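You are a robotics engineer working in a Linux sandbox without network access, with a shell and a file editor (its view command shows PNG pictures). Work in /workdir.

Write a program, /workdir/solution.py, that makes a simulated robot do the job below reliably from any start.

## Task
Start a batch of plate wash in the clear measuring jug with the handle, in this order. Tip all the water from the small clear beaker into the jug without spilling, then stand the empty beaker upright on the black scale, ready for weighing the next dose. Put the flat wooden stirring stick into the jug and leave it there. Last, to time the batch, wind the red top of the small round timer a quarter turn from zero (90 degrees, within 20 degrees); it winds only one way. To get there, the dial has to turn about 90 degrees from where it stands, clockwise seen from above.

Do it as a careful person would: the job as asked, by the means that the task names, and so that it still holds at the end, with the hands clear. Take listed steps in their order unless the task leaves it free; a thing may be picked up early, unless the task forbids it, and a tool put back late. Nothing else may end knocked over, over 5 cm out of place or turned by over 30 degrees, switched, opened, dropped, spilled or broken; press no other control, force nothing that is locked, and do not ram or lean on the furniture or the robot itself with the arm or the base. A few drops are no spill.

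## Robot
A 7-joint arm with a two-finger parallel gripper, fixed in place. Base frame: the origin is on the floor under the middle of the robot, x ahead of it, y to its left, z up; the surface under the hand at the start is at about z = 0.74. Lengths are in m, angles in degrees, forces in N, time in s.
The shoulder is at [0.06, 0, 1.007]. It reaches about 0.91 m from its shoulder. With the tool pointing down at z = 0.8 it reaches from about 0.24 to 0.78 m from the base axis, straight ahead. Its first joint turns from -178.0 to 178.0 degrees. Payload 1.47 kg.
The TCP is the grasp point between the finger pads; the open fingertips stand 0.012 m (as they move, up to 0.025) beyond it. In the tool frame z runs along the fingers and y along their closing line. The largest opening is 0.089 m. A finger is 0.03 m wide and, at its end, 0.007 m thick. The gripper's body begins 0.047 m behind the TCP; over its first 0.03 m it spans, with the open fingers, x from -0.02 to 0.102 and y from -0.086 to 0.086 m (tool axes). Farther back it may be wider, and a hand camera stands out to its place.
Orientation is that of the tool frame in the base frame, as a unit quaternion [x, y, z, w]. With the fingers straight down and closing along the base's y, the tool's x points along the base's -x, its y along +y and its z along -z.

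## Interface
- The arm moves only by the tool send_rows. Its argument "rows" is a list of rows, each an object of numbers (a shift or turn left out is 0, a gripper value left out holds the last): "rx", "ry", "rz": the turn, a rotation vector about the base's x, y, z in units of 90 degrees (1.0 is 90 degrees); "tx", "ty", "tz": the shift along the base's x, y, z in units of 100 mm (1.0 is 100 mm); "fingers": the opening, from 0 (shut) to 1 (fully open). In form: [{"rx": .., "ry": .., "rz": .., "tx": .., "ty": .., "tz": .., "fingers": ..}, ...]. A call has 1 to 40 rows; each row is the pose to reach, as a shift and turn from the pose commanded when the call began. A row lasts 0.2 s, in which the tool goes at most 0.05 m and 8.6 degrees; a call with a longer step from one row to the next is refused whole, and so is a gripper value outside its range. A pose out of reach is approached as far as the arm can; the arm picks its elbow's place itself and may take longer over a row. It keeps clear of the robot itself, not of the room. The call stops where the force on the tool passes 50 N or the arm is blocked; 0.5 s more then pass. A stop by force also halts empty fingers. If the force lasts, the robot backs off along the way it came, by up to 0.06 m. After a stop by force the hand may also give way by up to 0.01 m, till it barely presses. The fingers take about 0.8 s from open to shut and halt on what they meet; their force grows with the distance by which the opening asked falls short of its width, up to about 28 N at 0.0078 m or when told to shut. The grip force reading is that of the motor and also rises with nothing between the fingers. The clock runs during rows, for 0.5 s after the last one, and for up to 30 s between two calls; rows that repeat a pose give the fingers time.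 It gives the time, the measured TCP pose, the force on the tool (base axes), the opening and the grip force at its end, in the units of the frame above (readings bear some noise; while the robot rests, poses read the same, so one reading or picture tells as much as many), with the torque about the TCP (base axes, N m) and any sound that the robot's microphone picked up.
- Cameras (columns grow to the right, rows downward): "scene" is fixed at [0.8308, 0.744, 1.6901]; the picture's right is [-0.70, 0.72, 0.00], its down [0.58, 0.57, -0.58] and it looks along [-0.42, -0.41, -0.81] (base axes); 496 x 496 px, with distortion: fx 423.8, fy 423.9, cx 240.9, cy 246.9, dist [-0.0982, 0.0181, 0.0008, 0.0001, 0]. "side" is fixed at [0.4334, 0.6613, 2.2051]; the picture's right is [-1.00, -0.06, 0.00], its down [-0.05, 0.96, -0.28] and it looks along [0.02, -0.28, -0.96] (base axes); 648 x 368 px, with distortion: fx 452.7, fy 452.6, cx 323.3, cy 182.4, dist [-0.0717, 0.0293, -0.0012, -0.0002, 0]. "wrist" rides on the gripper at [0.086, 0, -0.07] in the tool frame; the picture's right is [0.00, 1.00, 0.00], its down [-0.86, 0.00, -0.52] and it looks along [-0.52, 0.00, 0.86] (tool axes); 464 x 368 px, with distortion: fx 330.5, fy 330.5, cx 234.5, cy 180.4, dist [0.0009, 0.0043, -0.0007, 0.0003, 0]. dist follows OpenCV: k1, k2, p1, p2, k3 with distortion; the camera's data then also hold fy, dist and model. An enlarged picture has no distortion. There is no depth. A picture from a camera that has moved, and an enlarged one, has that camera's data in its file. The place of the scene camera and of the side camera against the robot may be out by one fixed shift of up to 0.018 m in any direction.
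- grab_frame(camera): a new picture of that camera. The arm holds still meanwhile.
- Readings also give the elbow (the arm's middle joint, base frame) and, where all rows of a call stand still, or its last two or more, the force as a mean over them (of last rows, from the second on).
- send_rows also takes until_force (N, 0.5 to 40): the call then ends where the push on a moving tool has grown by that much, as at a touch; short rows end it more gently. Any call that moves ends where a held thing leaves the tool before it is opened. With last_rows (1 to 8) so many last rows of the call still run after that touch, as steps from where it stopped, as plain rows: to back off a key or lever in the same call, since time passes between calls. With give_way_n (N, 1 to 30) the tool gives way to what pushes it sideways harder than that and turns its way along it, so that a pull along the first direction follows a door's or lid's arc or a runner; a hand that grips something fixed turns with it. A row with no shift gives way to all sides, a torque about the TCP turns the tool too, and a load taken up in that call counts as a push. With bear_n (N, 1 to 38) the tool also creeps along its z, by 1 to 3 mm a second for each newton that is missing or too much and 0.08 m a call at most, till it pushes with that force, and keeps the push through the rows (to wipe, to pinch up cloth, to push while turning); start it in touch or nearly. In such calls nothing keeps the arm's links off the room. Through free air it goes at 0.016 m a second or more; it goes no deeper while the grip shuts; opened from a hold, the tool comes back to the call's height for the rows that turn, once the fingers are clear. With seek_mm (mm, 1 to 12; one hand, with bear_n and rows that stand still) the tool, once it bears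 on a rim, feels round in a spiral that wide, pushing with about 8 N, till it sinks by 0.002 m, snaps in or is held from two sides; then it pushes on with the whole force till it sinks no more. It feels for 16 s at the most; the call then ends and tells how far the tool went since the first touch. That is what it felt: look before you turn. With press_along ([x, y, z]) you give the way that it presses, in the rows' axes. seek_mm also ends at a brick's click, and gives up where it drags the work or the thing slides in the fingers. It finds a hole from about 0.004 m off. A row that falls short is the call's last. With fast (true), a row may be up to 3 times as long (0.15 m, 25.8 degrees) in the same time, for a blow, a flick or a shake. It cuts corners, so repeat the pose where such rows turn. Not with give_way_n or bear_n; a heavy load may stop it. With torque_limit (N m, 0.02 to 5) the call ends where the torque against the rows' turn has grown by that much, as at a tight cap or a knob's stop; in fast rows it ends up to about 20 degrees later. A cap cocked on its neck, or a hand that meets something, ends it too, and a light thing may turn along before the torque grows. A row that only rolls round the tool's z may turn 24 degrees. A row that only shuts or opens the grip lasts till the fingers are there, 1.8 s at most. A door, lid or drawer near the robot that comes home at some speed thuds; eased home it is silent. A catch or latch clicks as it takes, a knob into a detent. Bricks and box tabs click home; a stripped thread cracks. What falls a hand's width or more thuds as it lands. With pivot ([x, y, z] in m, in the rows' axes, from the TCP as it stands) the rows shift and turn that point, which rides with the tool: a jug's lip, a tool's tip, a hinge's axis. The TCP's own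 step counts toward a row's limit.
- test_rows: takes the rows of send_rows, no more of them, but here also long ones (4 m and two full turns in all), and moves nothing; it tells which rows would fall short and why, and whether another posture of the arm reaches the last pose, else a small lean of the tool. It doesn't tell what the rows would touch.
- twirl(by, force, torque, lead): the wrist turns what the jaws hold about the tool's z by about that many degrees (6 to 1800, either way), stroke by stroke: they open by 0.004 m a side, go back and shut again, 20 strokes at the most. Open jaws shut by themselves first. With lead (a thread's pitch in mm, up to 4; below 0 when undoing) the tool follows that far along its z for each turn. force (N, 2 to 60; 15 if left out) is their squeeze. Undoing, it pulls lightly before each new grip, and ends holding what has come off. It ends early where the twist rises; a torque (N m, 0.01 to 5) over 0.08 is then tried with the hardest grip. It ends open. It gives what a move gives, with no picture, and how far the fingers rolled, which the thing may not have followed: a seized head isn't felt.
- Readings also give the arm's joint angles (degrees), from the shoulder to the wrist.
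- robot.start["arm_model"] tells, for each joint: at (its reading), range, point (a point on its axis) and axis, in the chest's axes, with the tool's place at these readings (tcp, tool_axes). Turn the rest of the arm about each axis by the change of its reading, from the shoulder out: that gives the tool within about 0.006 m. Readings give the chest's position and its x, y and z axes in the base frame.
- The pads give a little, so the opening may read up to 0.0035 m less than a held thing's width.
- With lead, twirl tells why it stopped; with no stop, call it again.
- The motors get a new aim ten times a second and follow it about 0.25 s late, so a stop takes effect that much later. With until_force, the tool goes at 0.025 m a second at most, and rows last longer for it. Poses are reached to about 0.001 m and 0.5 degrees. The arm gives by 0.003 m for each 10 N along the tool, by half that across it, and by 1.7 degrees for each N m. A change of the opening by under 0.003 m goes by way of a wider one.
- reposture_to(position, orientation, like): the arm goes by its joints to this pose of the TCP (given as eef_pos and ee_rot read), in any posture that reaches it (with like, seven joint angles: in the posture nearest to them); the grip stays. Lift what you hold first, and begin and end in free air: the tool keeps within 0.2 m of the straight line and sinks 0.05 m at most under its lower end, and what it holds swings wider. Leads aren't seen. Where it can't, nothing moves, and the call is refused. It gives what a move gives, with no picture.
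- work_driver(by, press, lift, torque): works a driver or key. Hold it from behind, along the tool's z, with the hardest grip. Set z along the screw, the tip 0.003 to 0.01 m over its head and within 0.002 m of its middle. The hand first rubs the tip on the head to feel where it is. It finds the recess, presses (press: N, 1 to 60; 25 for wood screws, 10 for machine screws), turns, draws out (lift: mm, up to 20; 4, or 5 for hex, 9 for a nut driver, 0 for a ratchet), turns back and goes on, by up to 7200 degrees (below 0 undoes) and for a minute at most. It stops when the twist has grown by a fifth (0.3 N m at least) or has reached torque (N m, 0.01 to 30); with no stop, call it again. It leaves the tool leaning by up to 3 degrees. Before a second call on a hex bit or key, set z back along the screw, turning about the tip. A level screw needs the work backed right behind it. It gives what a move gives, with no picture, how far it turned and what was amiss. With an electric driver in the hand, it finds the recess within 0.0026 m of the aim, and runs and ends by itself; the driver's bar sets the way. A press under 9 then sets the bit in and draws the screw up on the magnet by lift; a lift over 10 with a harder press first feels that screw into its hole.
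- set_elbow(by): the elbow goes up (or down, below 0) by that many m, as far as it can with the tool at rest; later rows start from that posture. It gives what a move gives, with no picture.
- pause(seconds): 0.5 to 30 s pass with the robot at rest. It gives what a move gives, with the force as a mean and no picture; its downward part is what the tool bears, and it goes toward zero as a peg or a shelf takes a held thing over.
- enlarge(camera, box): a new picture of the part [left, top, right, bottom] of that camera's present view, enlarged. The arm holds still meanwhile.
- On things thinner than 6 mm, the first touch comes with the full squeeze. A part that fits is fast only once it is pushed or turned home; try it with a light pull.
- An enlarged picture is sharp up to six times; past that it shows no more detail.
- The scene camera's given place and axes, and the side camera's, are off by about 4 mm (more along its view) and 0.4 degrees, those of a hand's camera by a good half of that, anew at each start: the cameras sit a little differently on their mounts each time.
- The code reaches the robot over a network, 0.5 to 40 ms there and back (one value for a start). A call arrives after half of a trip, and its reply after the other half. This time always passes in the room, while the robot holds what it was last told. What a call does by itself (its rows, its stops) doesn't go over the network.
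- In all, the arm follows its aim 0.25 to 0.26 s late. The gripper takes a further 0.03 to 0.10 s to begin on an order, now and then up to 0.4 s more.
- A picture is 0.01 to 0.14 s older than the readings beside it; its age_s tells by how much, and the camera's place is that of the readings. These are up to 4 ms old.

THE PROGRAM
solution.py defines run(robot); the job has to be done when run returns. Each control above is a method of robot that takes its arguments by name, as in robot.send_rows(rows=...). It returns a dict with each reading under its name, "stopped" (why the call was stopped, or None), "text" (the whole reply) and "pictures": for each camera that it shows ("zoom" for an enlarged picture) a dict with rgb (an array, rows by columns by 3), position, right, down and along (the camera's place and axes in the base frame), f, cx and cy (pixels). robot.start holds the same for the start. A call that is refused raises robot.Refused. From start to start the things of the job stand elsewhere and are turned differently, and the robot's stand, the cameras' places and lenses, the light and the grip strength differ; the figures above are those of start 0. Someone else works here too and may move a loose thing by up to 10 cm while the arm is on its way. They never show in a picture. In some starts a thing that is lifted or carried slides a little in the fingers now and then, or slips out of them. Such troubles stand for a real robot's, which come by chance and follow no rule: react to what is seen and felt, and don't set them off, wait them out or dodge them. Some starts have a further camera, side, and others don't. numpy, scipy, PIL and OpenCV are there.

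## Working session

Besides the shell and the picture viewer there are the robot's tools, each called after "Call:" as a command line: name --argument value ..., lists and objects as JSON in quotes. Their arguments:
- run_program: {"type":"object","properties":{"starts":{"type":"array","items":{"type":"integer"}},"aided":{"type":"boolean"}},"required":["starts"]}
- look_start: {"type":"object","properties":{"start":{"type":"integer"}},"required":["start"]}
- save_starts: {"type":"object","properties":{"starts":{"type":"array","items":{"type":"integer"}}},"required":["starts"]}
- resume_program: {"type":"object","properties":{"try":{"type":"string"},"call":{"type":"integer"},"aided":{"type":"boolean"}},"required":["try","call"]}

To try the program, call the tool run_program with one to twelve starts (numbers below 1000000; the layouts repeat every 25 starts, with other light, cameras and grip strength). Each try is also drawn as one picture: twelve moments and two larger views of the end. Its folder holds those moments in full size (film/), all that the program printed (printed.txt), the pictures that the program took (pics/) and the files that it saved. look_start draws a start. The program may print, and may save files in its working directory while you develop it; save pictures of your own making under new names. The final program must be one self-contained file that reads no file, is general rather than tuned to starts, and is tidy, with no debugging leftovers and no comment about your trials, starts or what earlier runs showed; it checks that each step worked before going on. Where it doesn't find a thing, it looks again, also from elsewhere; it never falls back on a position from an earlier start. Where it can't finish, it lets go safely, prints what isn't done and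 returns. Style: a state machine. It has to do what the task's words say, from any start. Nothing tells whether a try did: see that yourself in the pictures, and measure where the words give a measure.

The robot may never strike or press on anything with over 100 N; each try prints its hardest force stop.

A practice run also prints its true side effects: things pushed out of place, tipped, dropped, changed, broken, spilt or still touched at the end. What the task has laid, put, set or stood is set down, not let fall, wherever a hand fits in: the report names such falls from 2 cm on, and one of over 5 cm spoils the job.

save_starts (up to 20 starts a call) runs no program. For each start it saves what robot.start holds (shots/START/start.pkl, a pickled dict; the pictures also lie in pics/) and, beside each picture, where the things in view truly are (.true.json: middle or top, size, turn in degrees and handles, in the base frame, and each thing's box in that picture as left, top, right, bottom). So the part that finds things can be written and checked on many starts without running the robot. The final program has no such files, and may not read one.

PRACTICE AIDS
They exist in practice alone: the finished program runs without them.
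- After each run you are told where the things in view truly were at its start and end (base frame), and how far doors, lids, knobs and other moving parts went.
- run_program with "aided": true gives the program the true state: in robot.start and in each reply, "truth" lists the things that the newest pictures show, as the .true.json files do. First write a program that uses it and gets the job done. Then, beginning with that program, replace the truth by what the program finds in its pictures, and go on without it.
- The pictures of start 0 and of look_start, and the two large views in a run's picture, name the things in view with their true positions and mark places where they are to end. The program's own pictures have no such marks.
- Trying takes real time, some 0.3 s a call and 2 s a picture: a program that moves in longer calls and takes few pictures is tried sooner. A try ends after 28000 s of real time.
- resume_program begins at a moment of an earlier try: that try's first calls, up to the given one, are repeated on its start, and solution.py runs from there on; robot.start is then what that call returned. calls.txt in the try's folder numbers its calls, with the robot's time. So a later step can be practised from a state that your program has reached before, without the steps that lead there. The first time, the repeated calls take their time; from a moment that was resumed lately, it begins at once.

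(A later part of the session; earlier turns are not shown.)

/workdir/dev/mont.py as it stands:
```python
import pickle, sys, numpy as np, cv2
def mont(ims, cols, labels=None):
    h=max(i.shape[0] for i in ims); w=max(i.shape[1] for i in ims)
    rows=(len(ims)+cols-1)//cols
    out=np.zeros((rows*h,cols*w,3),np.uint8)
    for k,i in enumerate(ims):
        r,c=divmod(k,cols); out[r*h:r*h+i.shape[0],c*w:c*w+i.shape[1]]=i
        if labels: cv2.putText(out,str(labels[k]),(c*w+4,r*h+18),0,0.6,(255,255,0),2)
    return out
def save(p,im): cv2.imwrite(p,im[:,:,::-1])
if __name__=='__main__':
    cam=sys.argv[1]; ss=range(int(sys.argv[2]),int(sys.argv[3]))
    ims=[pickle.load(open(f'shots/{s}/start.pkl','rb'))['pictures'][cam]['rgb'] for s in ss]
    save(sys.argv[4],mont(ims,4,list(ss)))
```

View /workdir/dev/m1.png

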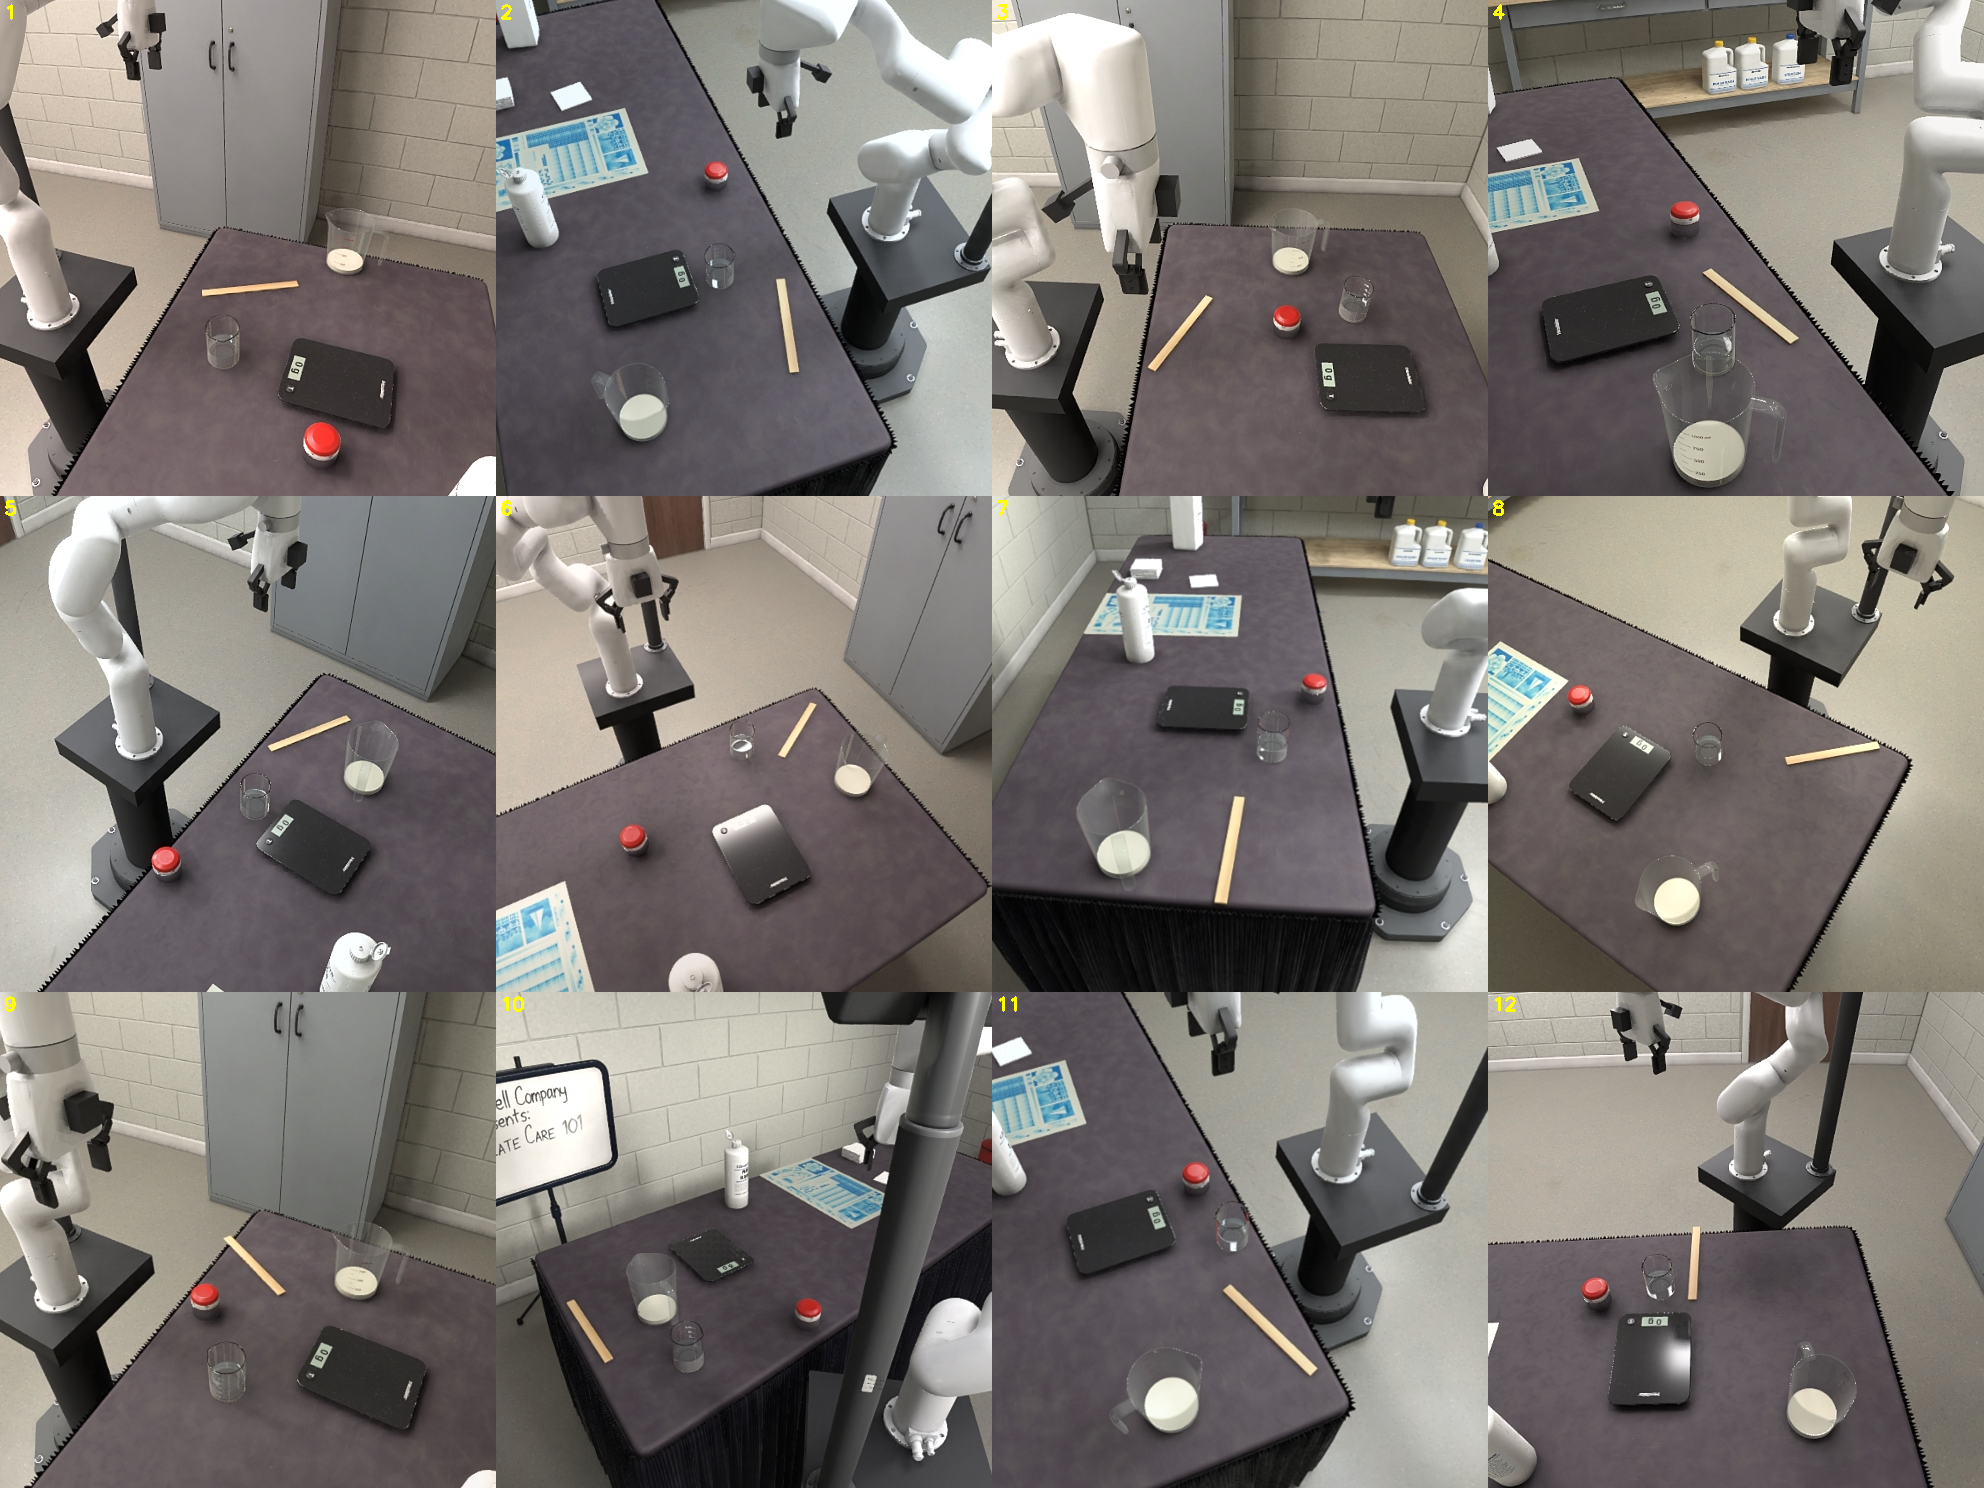

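View /workdir/dev/m2.png

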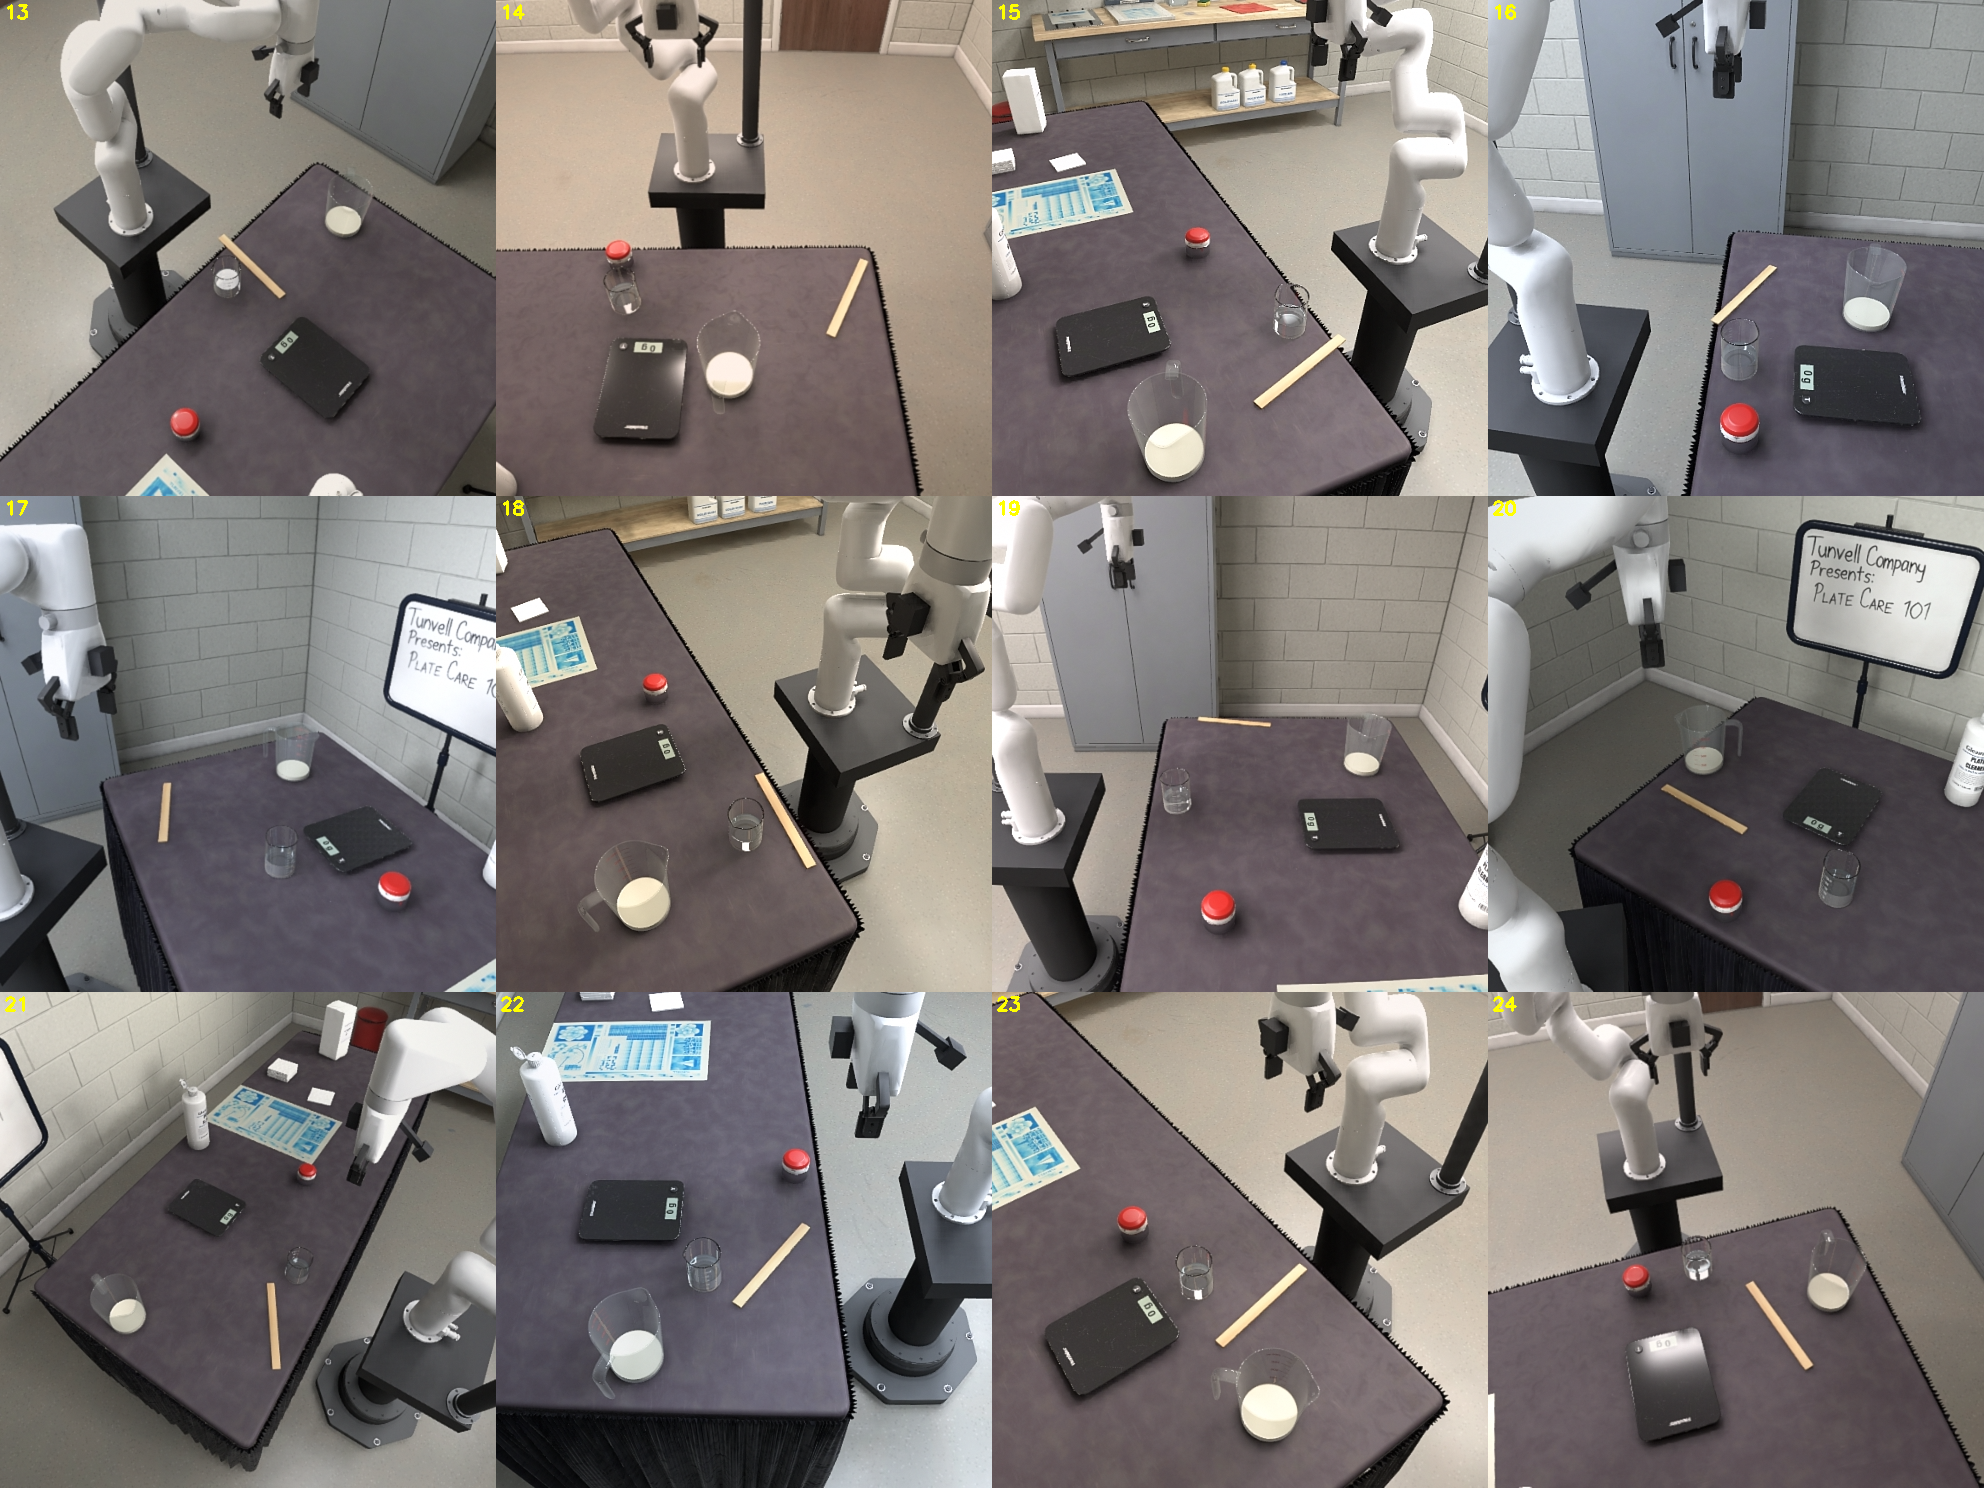

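View /workdir/dev/m3.png

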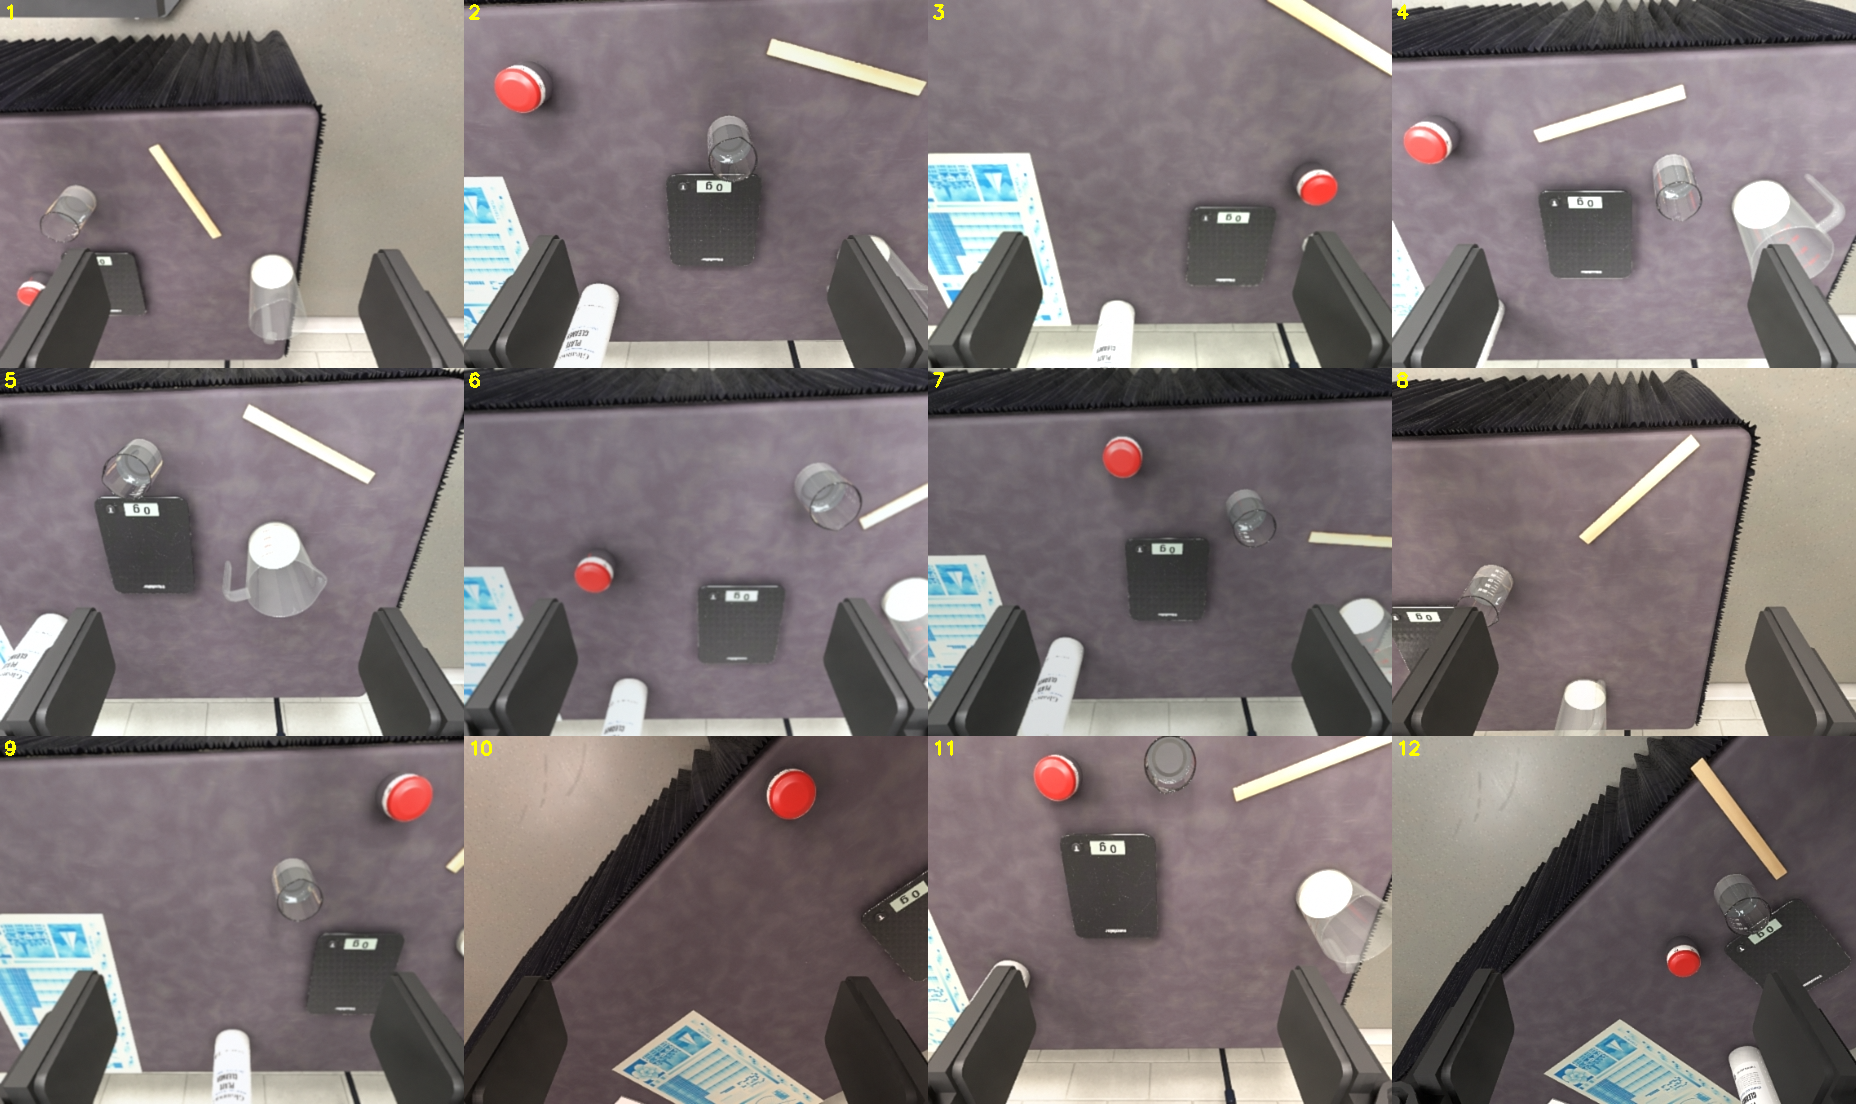

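```bash
cd /workdir; cat > dev/base0.py <<'E'
import numpy as np, cv2, time, pickle
from scipy.spatial.transform import Rotation as Rot
def pose(r): return np.array(r['eef_pos']), Rot.from_quat(r['ee_rot']).as_matrix()
def tool(az,pitch,roll=0):
    az,p=np.radians([az,pitch]); h=np.array([np.cos(az),np.sin(az),0]); Z=np.array([0,0,1.])
    z=np.cos(p)*h-np.sin(p)*Z; x=np.sin(p)*h+np.cos(p)*Z
    return np.c_[x,np.cross(z,x),z]@Rot.from_euler('z',roll,degrees=True).as_matrix()
class A:
    def __init__(s,robot): s.robot=robot; s.r=robot.start
    def call(s,name,**k):
        t=time.time(); r=getattr(s.robot,name)(**k)
        if 'eef_pos' in r: s.r=r
        print(name, 'dt %.1f'%(time.time()-t), {a:r.get(a) for a in ('time_s','eef_pos','stopped','contact_force','wrist_torque','grip_width','gripper_force','joint angles')}, list(r.get('pictures',{})))
        return r
    def go(s,p,R=None,step=0.04,ang=7,fingers=None,**k):
        p0,R0=pose(s.r); R=R0 if R is None else R
        d=np.array(p)-p0; rv=Rot.from_matrix(R@R0.T).as_rotvec(degrees=True)
        n=int(max(1,np.ceil(np.linalg.norm(d)/step),np.ceil(np.linalg.norm(rv)/ang)))
        m=min(n,40)
        rows=[dict(zip(('tx','ty','tz','rx','ry','rz'),map(float,np.r_[d*10,rv/90]*(i+1)/n))) for i in range(m)]
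        if fingers is not None:
            for r in rows: r['fingers']=fingers
        r=s.call('send_rows',rows=rows,**k)
        if m<n and not r['stopped']: return s.go(p,R,step,ang,fingers,**k)
        return r
    def zoom(s,cam,P,half,pics):
        c=pics[cam]; d=np.array(P)-c['position']; z=d@c['along']
        u=c['cx']+c['f']*(d@c['right'])/z; v=c['cy']+c['f']*(d@c['down'])/z; h=half*c['f']/z
        H,W=c['rgb'].shape[:2]
        return s.call('enlarge',camera=cam,box=[int(max(0,u-h)),int(max(0,v-h)),int(min(W,u+h)),int(min(H,v+h))])
def truth(r): return {t['name']:t for t in r['truth']}
E
cat dev/base0.py > solution.py; cat >> solution.py <<'E'
def run(robot):
    a=A(robot); T=truth(robot.start); print(T.keys())
    pics=robot.start['pictures']
    for n,h in (('lab beaker',.08),('measuring jug',.13),('dial',.06)):
        r=a.zoom('scene',T[n]['centre'],h,pics)
    print(r['text']); print({k:v for k,v in r['pictures']['zoom'].items() if k!='rgb'}, r['pictures']['zoom']['rgb'].shape, r.keys())
    r=a.call('test_rows',rows=[dict(rz=2.0)]); print(r)
    r=a.call('test_rows',rows=[dict(tx=6.0)]); print(r)
    r=a.call('reposture_to',position=[0.5,0.1,1.1],orientation=[1,0,0,0]); print(r['text'])
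    for n in ('lab beaker','measuring jug','dial'):
        c=np.array(T[n]['centre'])
        az=np.degrees(np.arctan2(c[1],c[0]-.06))
        R=tool(az,60)
        r=a.go(c+[0,0,.13]-0.1*R[:,2],R); print(r['text'])
        r=a.call('grab_frame',camera='wrist')
        a.zoom('wrist',c,.08 if n!='measuring jug' else .12,r['pictures'])
        a.go(pose(a.r)[0]+[0,0,.08])
E
```

```text
(no output)
```

Call:
run_program --starts '[4]' --aided true

```text
start 4: the program ran to its end; ended at 16 s after 18 calls; force stops 0; side effects: none; picture: runs/003_start4/film.png
truly, at the start (base frame, m): lab beaker middle [0.522, 0.105, 0.787], turned -166.0 degrees; measuring jug middle [0.575, 0.281, 0.812], turned 143.0 degrees; bench scale pan top [0.678, -0.05, 0.758], turned -90.0 degrees; stirring stick middle [0.415, -0.005, 0.742], turned -73.0 degrees; dial middle [0.446, -0.28, 0.788], turned to 0.0 degrees (shut 0.0, open 355.0)
truly, at the end (base frame, m): lab beaker middle [0.522, 0.105, 0.787], turned -166.0 degrees; measuring jug middle [0.575, 0.281, 0.812], turned 143.0 degrees; bench scale pan top [0.678, -0.05, 0.758], turned -90.0 degrees; stirring stick middle [0.415, -0.005, 0.742], turned -73.0 degrees; dial middle [0.446, -0.28, 0.788], turned to 0.0 degrees (shut 0.0, open 355.0); timer middle [0.446, -0.28, 0.757], turned -55.0 degrees; bench scale tare button middle [0.574, -0.105, 0.759], slid to -0.0 (shut 0.0, open 0.002)
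truly, parts that move: dial turns from 0 (shut) to 355 (open) degrees: 0 at the start, 0 to 0 on the way, 0 at the end; bench scale tare button slides from 0 (shut) to 2 (open) mm: -0 at the start, -0 to -0 on the way, -0 at the end
angles': [13.9, -8.6, 14.3, 127.5, 3.7, 31.0, -2.9]} []
time_s: 8.9
eef_pos: [0.5303, 0.2554, 1.0291]
ee_rot: [0.936, 0.24, 0.251, -0.061]
contact_force: [0.4, -0.5, -0.2]
wrist_torque: [0.01, 0.03, -0.03]
grip_width: 0.0888
gripper_force: 0.1
joint angles: [13.9, -8.6, 14.3, 127.5, 3.7, 31.0, -2.9]
elbow: [0.062, 0.0133, 1.3025]
joints allow a turn about the tool's z of: [220.0, -180.0]
chest position: [-0.0001, -0.0, 1.0069]
chest axes: [[1.0, 0.0, 0.0], [0.0, 1.0, 0.0], [0.0, 0.0, 1.0]]
grab_frame dt 0.8 {'time_s': None, 'eef_pos': None, 'stopped': None, 'contact_force': None, 'wrist_torque': None, 'grip_width': None, 'gripper_force': None, 'joint angles': None} ['wrist']
enlarge dt 0.6 {'time_s': None, 'eef_pos': None, 'stopped': None, 'contact_force': None, 'wrist_torque': None, 'grip_width': None, 'gripper_force': None, 'joint angles': None} ['zoom']
send_rows dt 1.0 {'time_s': 10.9, 'eef_pos': [0.5301, 0.2554, 1.108], 'stopped': None, 'contact_force': [-0.2, -0.2, -0.8], 'wrist_torque': [-0.02, 0.0, 0.0], 'grip_width': 0.0888, 'gripper_force': 0.0, 'joint angles': [13.8, -11.4, 13.6, 117.1, 4.0, 44.0, -3.0]} []
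send_rows dt 1.9 {'time_s': 14.4, 'eef_pos': [0.4067, -0.2495, 1.004], 'stopped': None, 'contact_force': [-0.2, -0.4, -0.3], 'wrist_torque': [-0.01, 0.0, 0.01], 'grip_width': 0.0888, 'gripper_force': 0.0, 'joint angles': [-24.9, -29.4, -10.8, 149.6, -10.7, 29.7, 8.0]} []
time_s: 14.4
eef_pos: [0.4067, -0.2495, 1.004]
ee_rot: [0.919, -0.298, 0.246, 0.079]
contact_force: [-0.2, -0.4, -0.3]
wrist_torque: [-0.01, 0.0, 0.01]
grip_width: 0.0888
gripper_force: 0.0
joint angles: [-24.9, -29.4, -10.8, 149.6, -10.7, 29.7, 8.0]
elbow: [-0.0321, 0.0326, 1.2886]
joints allow a turn about the tool's z of: [220.0, -220.0]
chest position: [-0.0001, -0.0, 1.0069]
chest axes: [[1.0, 0.0, 0.0], [0.0, 1.0, 0.0], [0.0, 0.0, 1.0]]
grab_frame dt 0.8 {'time_s': None, 'eef_pos': None, 'stopped': None, 'contact_force': None, 'wrist_torque': None, 'grip_width': None, 'gripper_force': None, 'joint angles': None} ['wrist']
enlarge dt 0.5 {'time_s': None, 'eef_pos': None, 'stopped': None, 'contact_force': None, 'wrist_torque': None, 'grip_width': None, 'gripper_force': None, 'joint angles': None} ['zoom']
send_rows dt 0.7 {'time_s': 15.5, 'eef_pos': [0.4065, -0.2486, 1.0844], 'stopped': None, 'contact_force': [-0.6, -0.2, -1.4], 'wrist_torque': [0.01, 0.02, 0.01], 'grip_width': 0.0888, 'gripper_force': 0.1, 'joint angles': [-24.0, -33.0, -9.7, 138.8, -9.2, 44.0, 7.2]} []
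```

```bash
cd /workdir; ls -R runs/003_start4; head -c 5000 runs/003_start4/printed.txt | cut -c1-900; cat runs/003_start4/calls.txt | cut -c1-150
```

```text
runs/003_start4:
calls.txt
film
film.png
pics
printed.txt
solution.py

runs/003_start4/film:
00_0s.png
01_0s.png
02_5s.png
03_5s.png
04_5s.png
05_5s.png
06_11s.png
07_11s.png
08_11s.png
09_11s.png
10_16s.png
11_16s.png

runs/003_start4/pics:
000_scene.json
000_scene.png
000_side.json
000_side.png
000_wrist.json
000_wrist.png
001_zoom.json
001_zoom.png
002_zoom.json
002_zoom.png
003_zoom.json
003_zoom.png
009_wrist.json
009_wrist.png
010_zoom.json
010_zoom.png
013_wrist.json
013_wrist.png
014_zoom.json
014_zoom.png
018_wrist.json
018_wrist.png
019_zoom.json
019_zoom.png
dict_keys(['lab beaker', 'measuring jug', 'bench scale pan', 'stirring stick', 'dial'])
enlarge dt 1.2 {'time_s': None, 'eef_pos': None, 'stopped': None, 'contact_force': None, 'wrist_torque': None, 'grip_width': None, 'gripper_force': None, 'joint angles': None} ['zoom']
enlarge dt 0.8 {'time_s': None, 'eef_pos': None, 'stopped': None, 'contact_force': None, 'wrist_torque': None, 'grip_width': None, 'gripper_force': None, 'joint angles': None} ['zoom']
enlarge dt 0.6 {'time_s': None, 'eef_pos': None, 'stopped': None, 'contact_force': None, 'wrist_torque': None, 'grip_width': None, 'gripper_force': None, 'joint angles': None} ['zoom']
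8.82 times; it has an f, cx and cy of its own
{'position': array([0.7272, 0.731 , 1.4444]), 'right': array([-0.9326,  0.3609,  0.    ]), 'down': array([ 0.21  ,  0.5425, -0.8134]), 'along': array([-0.2936, -0.7586, -0.5817]), 'f': 5058.9, 'cx': 671.2, 'cy': 556.5, 'age_s': 0.08} (496, 496, 3) dict_keys(['stopped', 'text', '8.82 times; it has an f, cx and cy of its own', 'truth', 'pictures'])
test_rows dt 0.5 {'time_s': None, 'eef_pos': None, 'stopped': None, 'contact_force': None, 'wrist_torque': None, 'grip_width': None, 'gripper_force': None, 'joint angles': None} []
{'stopped': None, 'text': "would fall short: row 1 (row 1: the arm would meet the robot's body; short by 0.0 m and 81.0 degrees; another posture of the arm reaches the last pose)", 'would fall short': "row 1 (row 1: the arm would meet the robot's body; short by 0.0 m and 81.0 degrees; another posture of the arm reaches the last pose)", 'truth': [{'name': 'lab beaker', 'centre': [0.522, 0.105, 0.787], 'size': [0.075, 0.071, 0.095], 'yaw': -166.0, 'tilt': 0, 'foot_top_z': [0.74, 0.835]}, {'name': 'measuring jug', 'centre': [0.575, 0.281, 0.812], 'size': [0.173, 0.12, 0.145], 'yaw': 143.0, 'tilt': 0, 'foot_top_z': [0.74, 0.885], 'handles': [[0.511, 0.329, 0.82]]}, {'name': 'bench scale pan', 'top': [0.678, -0.05, 0.758], 'size': [0.146, 0.14], 'yaw': -90.0}, {'name': 'stirring stick', 'centre': [0.415, -0.005, 0.742], 'size': [0.25, 0.022, 0.005], 'yaw': -73.0, 'tilt': 0, 'foot_top_z': [0.7
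test_rows dt 0.3 {'time_s': None, 'eef_pos': None, 'stopped': None, 'contact_force': None, 'wrist_torque': None, 'grip_width': None, 'gripper_force': None, 'joint angles': None} []
{'stopped': None, 'text': 'would fall short: row 1 (row 1: the arm is stretched; short by 0.293 m and 0.0 degrees; no clear posture reaches the last pose from here)', 'would fall short': 'row 1 (row 1: the arm is stretched; short by 0.293 m and 0.0 degrees; no clear posture reaches the last pose from here)', 'truth': [{'name': 'lab beaker', 'centre': [0.522, 0.105, 0.787], 'size': [0.075, 0.071, 0.095], 'yaw': -166.0, 'tilt': 0, 'foot_top_z': [0.74, 0.835]}, {'name': 'measuring jug', 'centre': [0.575, 0.281, 0.812], 'size': [0.173, 0.12, 0.145], 'yaw': 143.0, 'tilt': 0, 'foot_top_z': [0.74, 0.885], 'handles': [[0.511, 0.329, 0.82]]}, {'name': 'bench scale pan', 'top': [0.678, -0.05, 0.758], 'size': [0.146, 0.14], 'yaw': -90.0}, {'name': 'stirring stick', 'centre': [0.415, -0.005, 0.742], 'size': [0.25, 0.022, 0.005], 'yaw': -73.0, 'tilt': 0, 'foot_top_z': [0.74, 0.745]}, {'name': 'dial',
reposture_to dt 1.9 {'time_s': 4.0, 'eef_pos': [0.4999, 0.1, 1.1], 'stopped': None, 'contact_force': [-0.2, 0.4, -0.1], 'wrist_torque': [0.01, -0.01, 0.02], 'grip_width': 0.0888, 'gripper_force': 0.0, 'joint angles': [8.5, -5.1, 4.1, 100.8, 0.3, 84.2, 12.8]} []
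time_s: 4.0
eef_pos: [0.4999, 0.1, 1.1]
ee_rot: [1.0, -0.003, 0.001, 0.001]
contact_force: [-0.2, 0.4, -0.1]
wrist_torque: [0.01, -0.01, 0.02]
grip_width: 0.0888
gripper_force: 0.0
joint angles: [8.5, -5.1, 4.1, 100.8, 0.3, 84.2, 12.8]
elbow: [0.0869, 0.0057, 1.3041]
chest position: [-0.0001, -0.0, 1.0069]
chest axes: [[1.0, 0.0, 0.0], [0.0, 1.0, 0.0], [0.0, 0.0, 1.0]]
send_rows dt 0.8 {'time_s': 5.5, 'eef_pos': [0.4729, 0.0942, 1.0034], 'stopped': None, 'contact_force': [0.5, 0.9, -0.2], 'wrist_torque': [0.01, -0.01, -0.02], 'grip_width': 0.0888, 'gripper_force': 0.1, 'joint angles': [7.8, -29.8, 5.0, 150.3, 5.6, 29.6, -4.6]} []
time_s: 5.5
eef_pos: [0.4729, 0.0942, 1.0034]
ee_rot: [0.96, 0.112, 0.256, -0.03]
contact_force: [0.5, 0.9, -0.2]
wrist_torque: [0.01, -0.01, -0.02]
grip_width: 0.0888
gripper_force: 0.1
joint angles: [7.8, -29.8, 5.0, 150.3, 5.6, 29.6, -4.6]
elbow: [-0.0429, -0.0093, 1.2881]
joints allow a turn about the tool's z of: [210.0, -220.0]
chest position: [0.0, -0.0, 1.0069]
chest axes: [[1.0, 0.0, -0.0001], [0.0, 1.0, 0.0], [0.0001, 0.0, 1.0]]
grab_frame dt 1.0 {'time_s': None, 'eef_pos': None, 'stopped': None, 'contact_force': None, 'wr
1 0.1 s enlarge
2 0.1 s enlarge
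3 0.1 s enlarge
4 0.2 s test_rows
5 0.2 s test_rows
6 4.0 s reposture_to
7 5.5 s send_rows
8 5.5 s grab_frame
9 5.5 s enlarge
10 6.7 s send_rows
11 8.9 s send_rows
12 9.0 s grab_frame
13 9.0 s enlarge
14 10.9 s send_rows
15 14.4 s send_rows
16 14.4 s grab_frame
17 14.4 s enlarge
18 15.5 s send_rows
```

```bash
cd /workdir; cat > dev/show.py <<'E'
import sys,glob,cv2,os
sys.path.insert(0,'dev')
from mont import *
# show.py out cols scale files...
out,cols,sc=sys.argv[1],int(sys.argv[2]),float(sys.argv[3])
fs=sys.argv[4:]
ims=[cv2.resize(cv2.imread(f)[:,:,::-1],None,fx=sc,fy=sc,interpolation=cv2.INTER_AREA if sc<1 else cv2.INTER_CUBIC) for f in fs]
save(out,mont(ims,cols,[os.path.basename(f)[:-4] for f in fs]))
E
python3 dev/show.py dev/m.png 3 1 runs/003_start4/pics/0{01,02,03,09,13,18,10,14,19}*.png
```

```text
(no output)
```

View /workdir/dev/m.png

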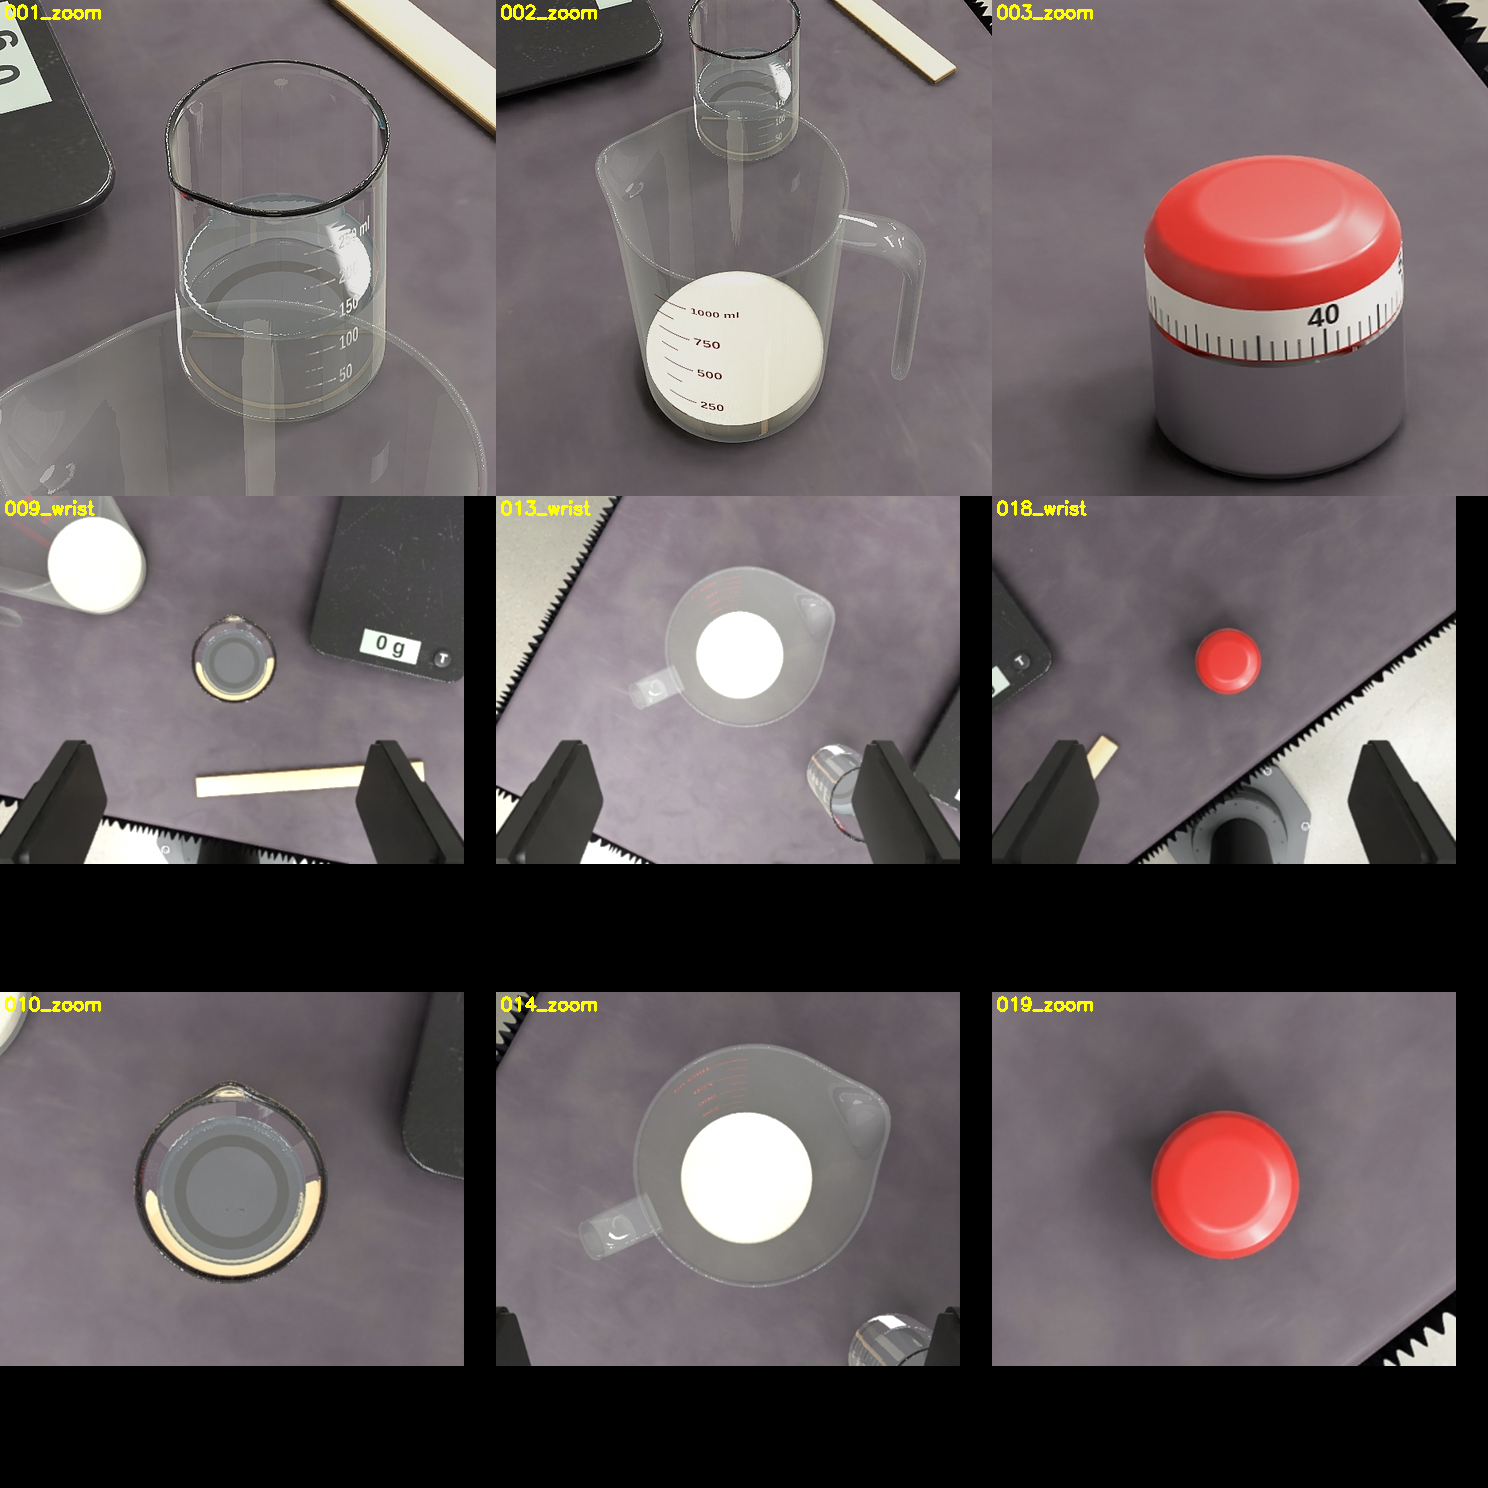

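```bash
cd /workdir; cat dev/base0.py > solution.py; cat >> solution.py <<'E'
def run(robot):
    a=A(robot); pics=robot.start['pictures']; log=[]
    P=np.array([0.5,0.2,1.08])
    r=a.call('reposture_to',position=P.tolist(),orientation=[1,0,0,0])
    c=pics['scene']; v=c['position']-P; az=np.degrees(np.arctan2(v[1],v[0])); el=np.degrees(np.arcsin(v[2]/np.linalg.norm(v)))
    print(az,el)
    R=tool(az,90-el)
    for roll,f in ((0,1),(0,.8),(0,.0),(90,.0),(180,0.0)):
        Rr=R@Rot.from_euler('z',roll,degrees=True).as_matrix()
        if roll==180: a.go(P,R@Rot.from_euler('z',135,degrees=True).as_matrix())
        a.go(P,Rr,fingers=f); a.call('send_rows',rows=[dict(fingers=f)]); 
        r=a.zoom('scene',P-0.11*Rr[:,2],.16,pics); log.append((dict(a.r),r['pictures']['zoom']))
    a.go(P,R@Rot.from_euler('z',90,degrees=True).as_matrix()); a.go(P,R)
    path=[]
    rng=np.random.default_rng(0)
    for k in range(14):
        az=rng.uniform(-30,60); rr=rng.uniform(.4,.75)
        p=np.array([.06+rr*np.cos(np.radians(az)),rr*np.sin(np.radians(az)),rng.uniform(1.05,1.15)])
        Rk=tool(az+rng.uniform(-60,60),rng.uniform(35,70),rng.uniform(-40,40))
        r0=a.r; r=a.go(p,Rk,step=.04 if k%2 else .02); path.append((r0,p,Rk,r))
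    r=a.call('pause',seconds=2); print(r['text'])
    r=a.call('pause',seconds=2); print(r['text'])
    r=a.call('set_elbow',by=-0.05); print(r['text'])
    pickle.dump((log,path,robot.start['arm_model']),open('grip.pkl','wb'))
E
```

```text
(no output)
```

Call:
run_program --starts '[4]'

```text
start 4: the program ran to its end; ended at 82 s after 36 calls; force stops 0; side effects: none; picture: runs/004_start4/film.png
truly, at the start (base frame, m): lab beaker middle [0.522, 0.105, 0.787], turned -166.0 degrees; measuring jug middle [0.575, 0.281, 0.812], turned 143.0 degrees; bench scale pan top [0.678, -0.05, 0.758], turned -90.0 degrees; stirring stick middle [0.415, -0.005, 0.742], turned -73.0 degrees; dial middle [0.446, -0.28, 0.788], turned to 0.0 degrees (shut 0.0, open 355.0)
truly, at the end (base frame, m): lab beaker middle [0.522, 0.105, 0.787], turned -166.0 degrees; measuring jug middle [0.575, 0.281, 0.812], turned 143.0 degrees; bench scale pan top [0.678, -0.05, 0.758], turned -90.0 degrees; stirring stick middle [0.415, -0.005, 0.742], turned -73.0 degrees; dial middle [0.446, -0.28, 0.788], turned to 0.0 degrees (shut 0.0, open 355.0)
truly, parts that move: dial turns from 0 (shut) to 355 (open) degrees: 0 at the start, 0 to 0 on the way, 0 at the end; bench scale tare button slides from 0 (shut) to 2 (open) mm: -0 at the start, -0 to -0 on the way, -0 at the end; plate cleaner flip lid turns from 0 (shut) to 140 (open) degrees: 125 at the start, 125 to 125 on the way, 125 at the end
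0.1235, 1.1002], 'stopped': None, 'contact_force': [0.7, -0.4, -0.3], 'wrist_torque': [-0.02, -0.02, -0.01], 'grip_width': 0.0, 'gripper_force': 18.2, 'joint angles': [-134.0, -40.3, 122.5, 67.9, 37.4, 55.0, 31.8]} []
send_rows dt 2.5 {'time_s': 75.4, 'eef_pos': [0.3806, 0.4619, 1.1258], 'stopped': None, 'contact_force': [0.3, -0.2, 0.4], 'wrist_torque': [-0.01, 0.0, -0.01], 'grip_width': 0.0, 'gripper_force': 19.3, 'joint angles': [-71.5, 14.7, 131.3, 115.8, -19.4, 38.2, 36.4]} []
pause dt 1.2 {'time_s': 78.0, 'eef_pos': [0.3805, 0.4618, 1.1256], 'stopped': None, 'contact_force': [0.4, -0.2, -0.2], 'wrist_torque': [0.01, -0.01, 0.0], 'grip_width': 0.0, 'gripper_force': 18.8, 'joint angles': [-71.5, 14.7, 131.3, 115.9, -19.4, 38.2, 36.4]} []
time_s: 78.0
eef_pos: [0.3805, 0.4618, 1.1256]
ee_rot: [0.912, 0.263, 0.243, -0.2]
contact_force: [0.4, -0.2, -0.2]
mean force: [0.05, -0.07, 0.03]
wrist_torque: [0.01, -0.01, 0.0]
grip_width: 0.0
gripper_force: 18.8
joint angles: [-71.5, 14.7, 131.3, 115.9, -19.4, 38.2, 36.4]
elbow: [0.1083, -0.0259, 1.2978]
chest position: [-0.0001, -0.0, 1.0069]
chest axes: [[1.0, 0.0, 0.0], [0.0, 1.0, 0.0], [0.0, 0.0, 1.0]]
pause dt 1.4 {'time_s': 80.5, 'eef_pos': [0.3805, 0.4618, 1.1256], 'stopped': None, 'contact_force': [0.2, 0.3, -0.5], 'wrist_torque': [0.0, -0.02, -0.01], 'grip_width': 0.0, 'gripper_force': 18.7, 'joint angles': [-71.5, 14.7, 131.3, 115.9, -19.4, 38.2, 36.4]} []
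time_s: 80.5
eef_pos: [0.3805, 0.4618, 1.1256]
ee_rot: [0.912, 0.263, 0.243, -0.2]
contact_force: [0.2, 0.3, -0.5]
mean force: [-0.06, 0.06, -0.05]
wrist_torque: [0.0, -0.02, -0.01]
grip_width: 0.0
gripper_force: 18.7
joint angles: [-71.5, 14.7, 131.3, 115.9, -19.4, 38.2, 36.4]
elbow: [0.1083, -0.0259, 1.2978]
chest position: [-0.0001, -0.0, 1.0069]
chest axes: [[1.0, 0.0, 0.0], [0.0, 1.0, 0.0], [0.0, 0.0, 1.0]]
set_elbow dt 0.8 {'time_s': 81.8, 'eef_pos': [0.3802, 0.4621, 1.1253], 'stopped': None, 'contact_force': [-0.1, 0.2, 0.6], 'wrist_torque': [0.0, -0.02, 0.01], 'grip_width': 0.0, 'gripper_force': 18.2, 'joint angles': [-38.0, 38.4, 112.8, 112.5, -55.0, 53.9, 58.4]} []
time_s: 81.8
eef_pos: [0.3802, 0.4621, 1.1253]
ee_rot: [0.912, 0.263, 0.241, -0.201]
contact_force: [-0.1, 0.2, 0.6]
wrist_torque: [0.0, -0.02, 0.01]
grip_width: 0.0
gripper_force: 18.2
joint angles: [-38.0, 38.4, 112.8, 112.5, -55.0, 53.9, 58.4]
elbow: [0.2212, -0.0621, 1.2477]
chest position: [-0.0001, -0.0, 1.0069]
chest axes: [[1.0, 0.0, 0.0], [0.0, 1.0, 0.0], [0.0, 0.0, 1.0]]
```

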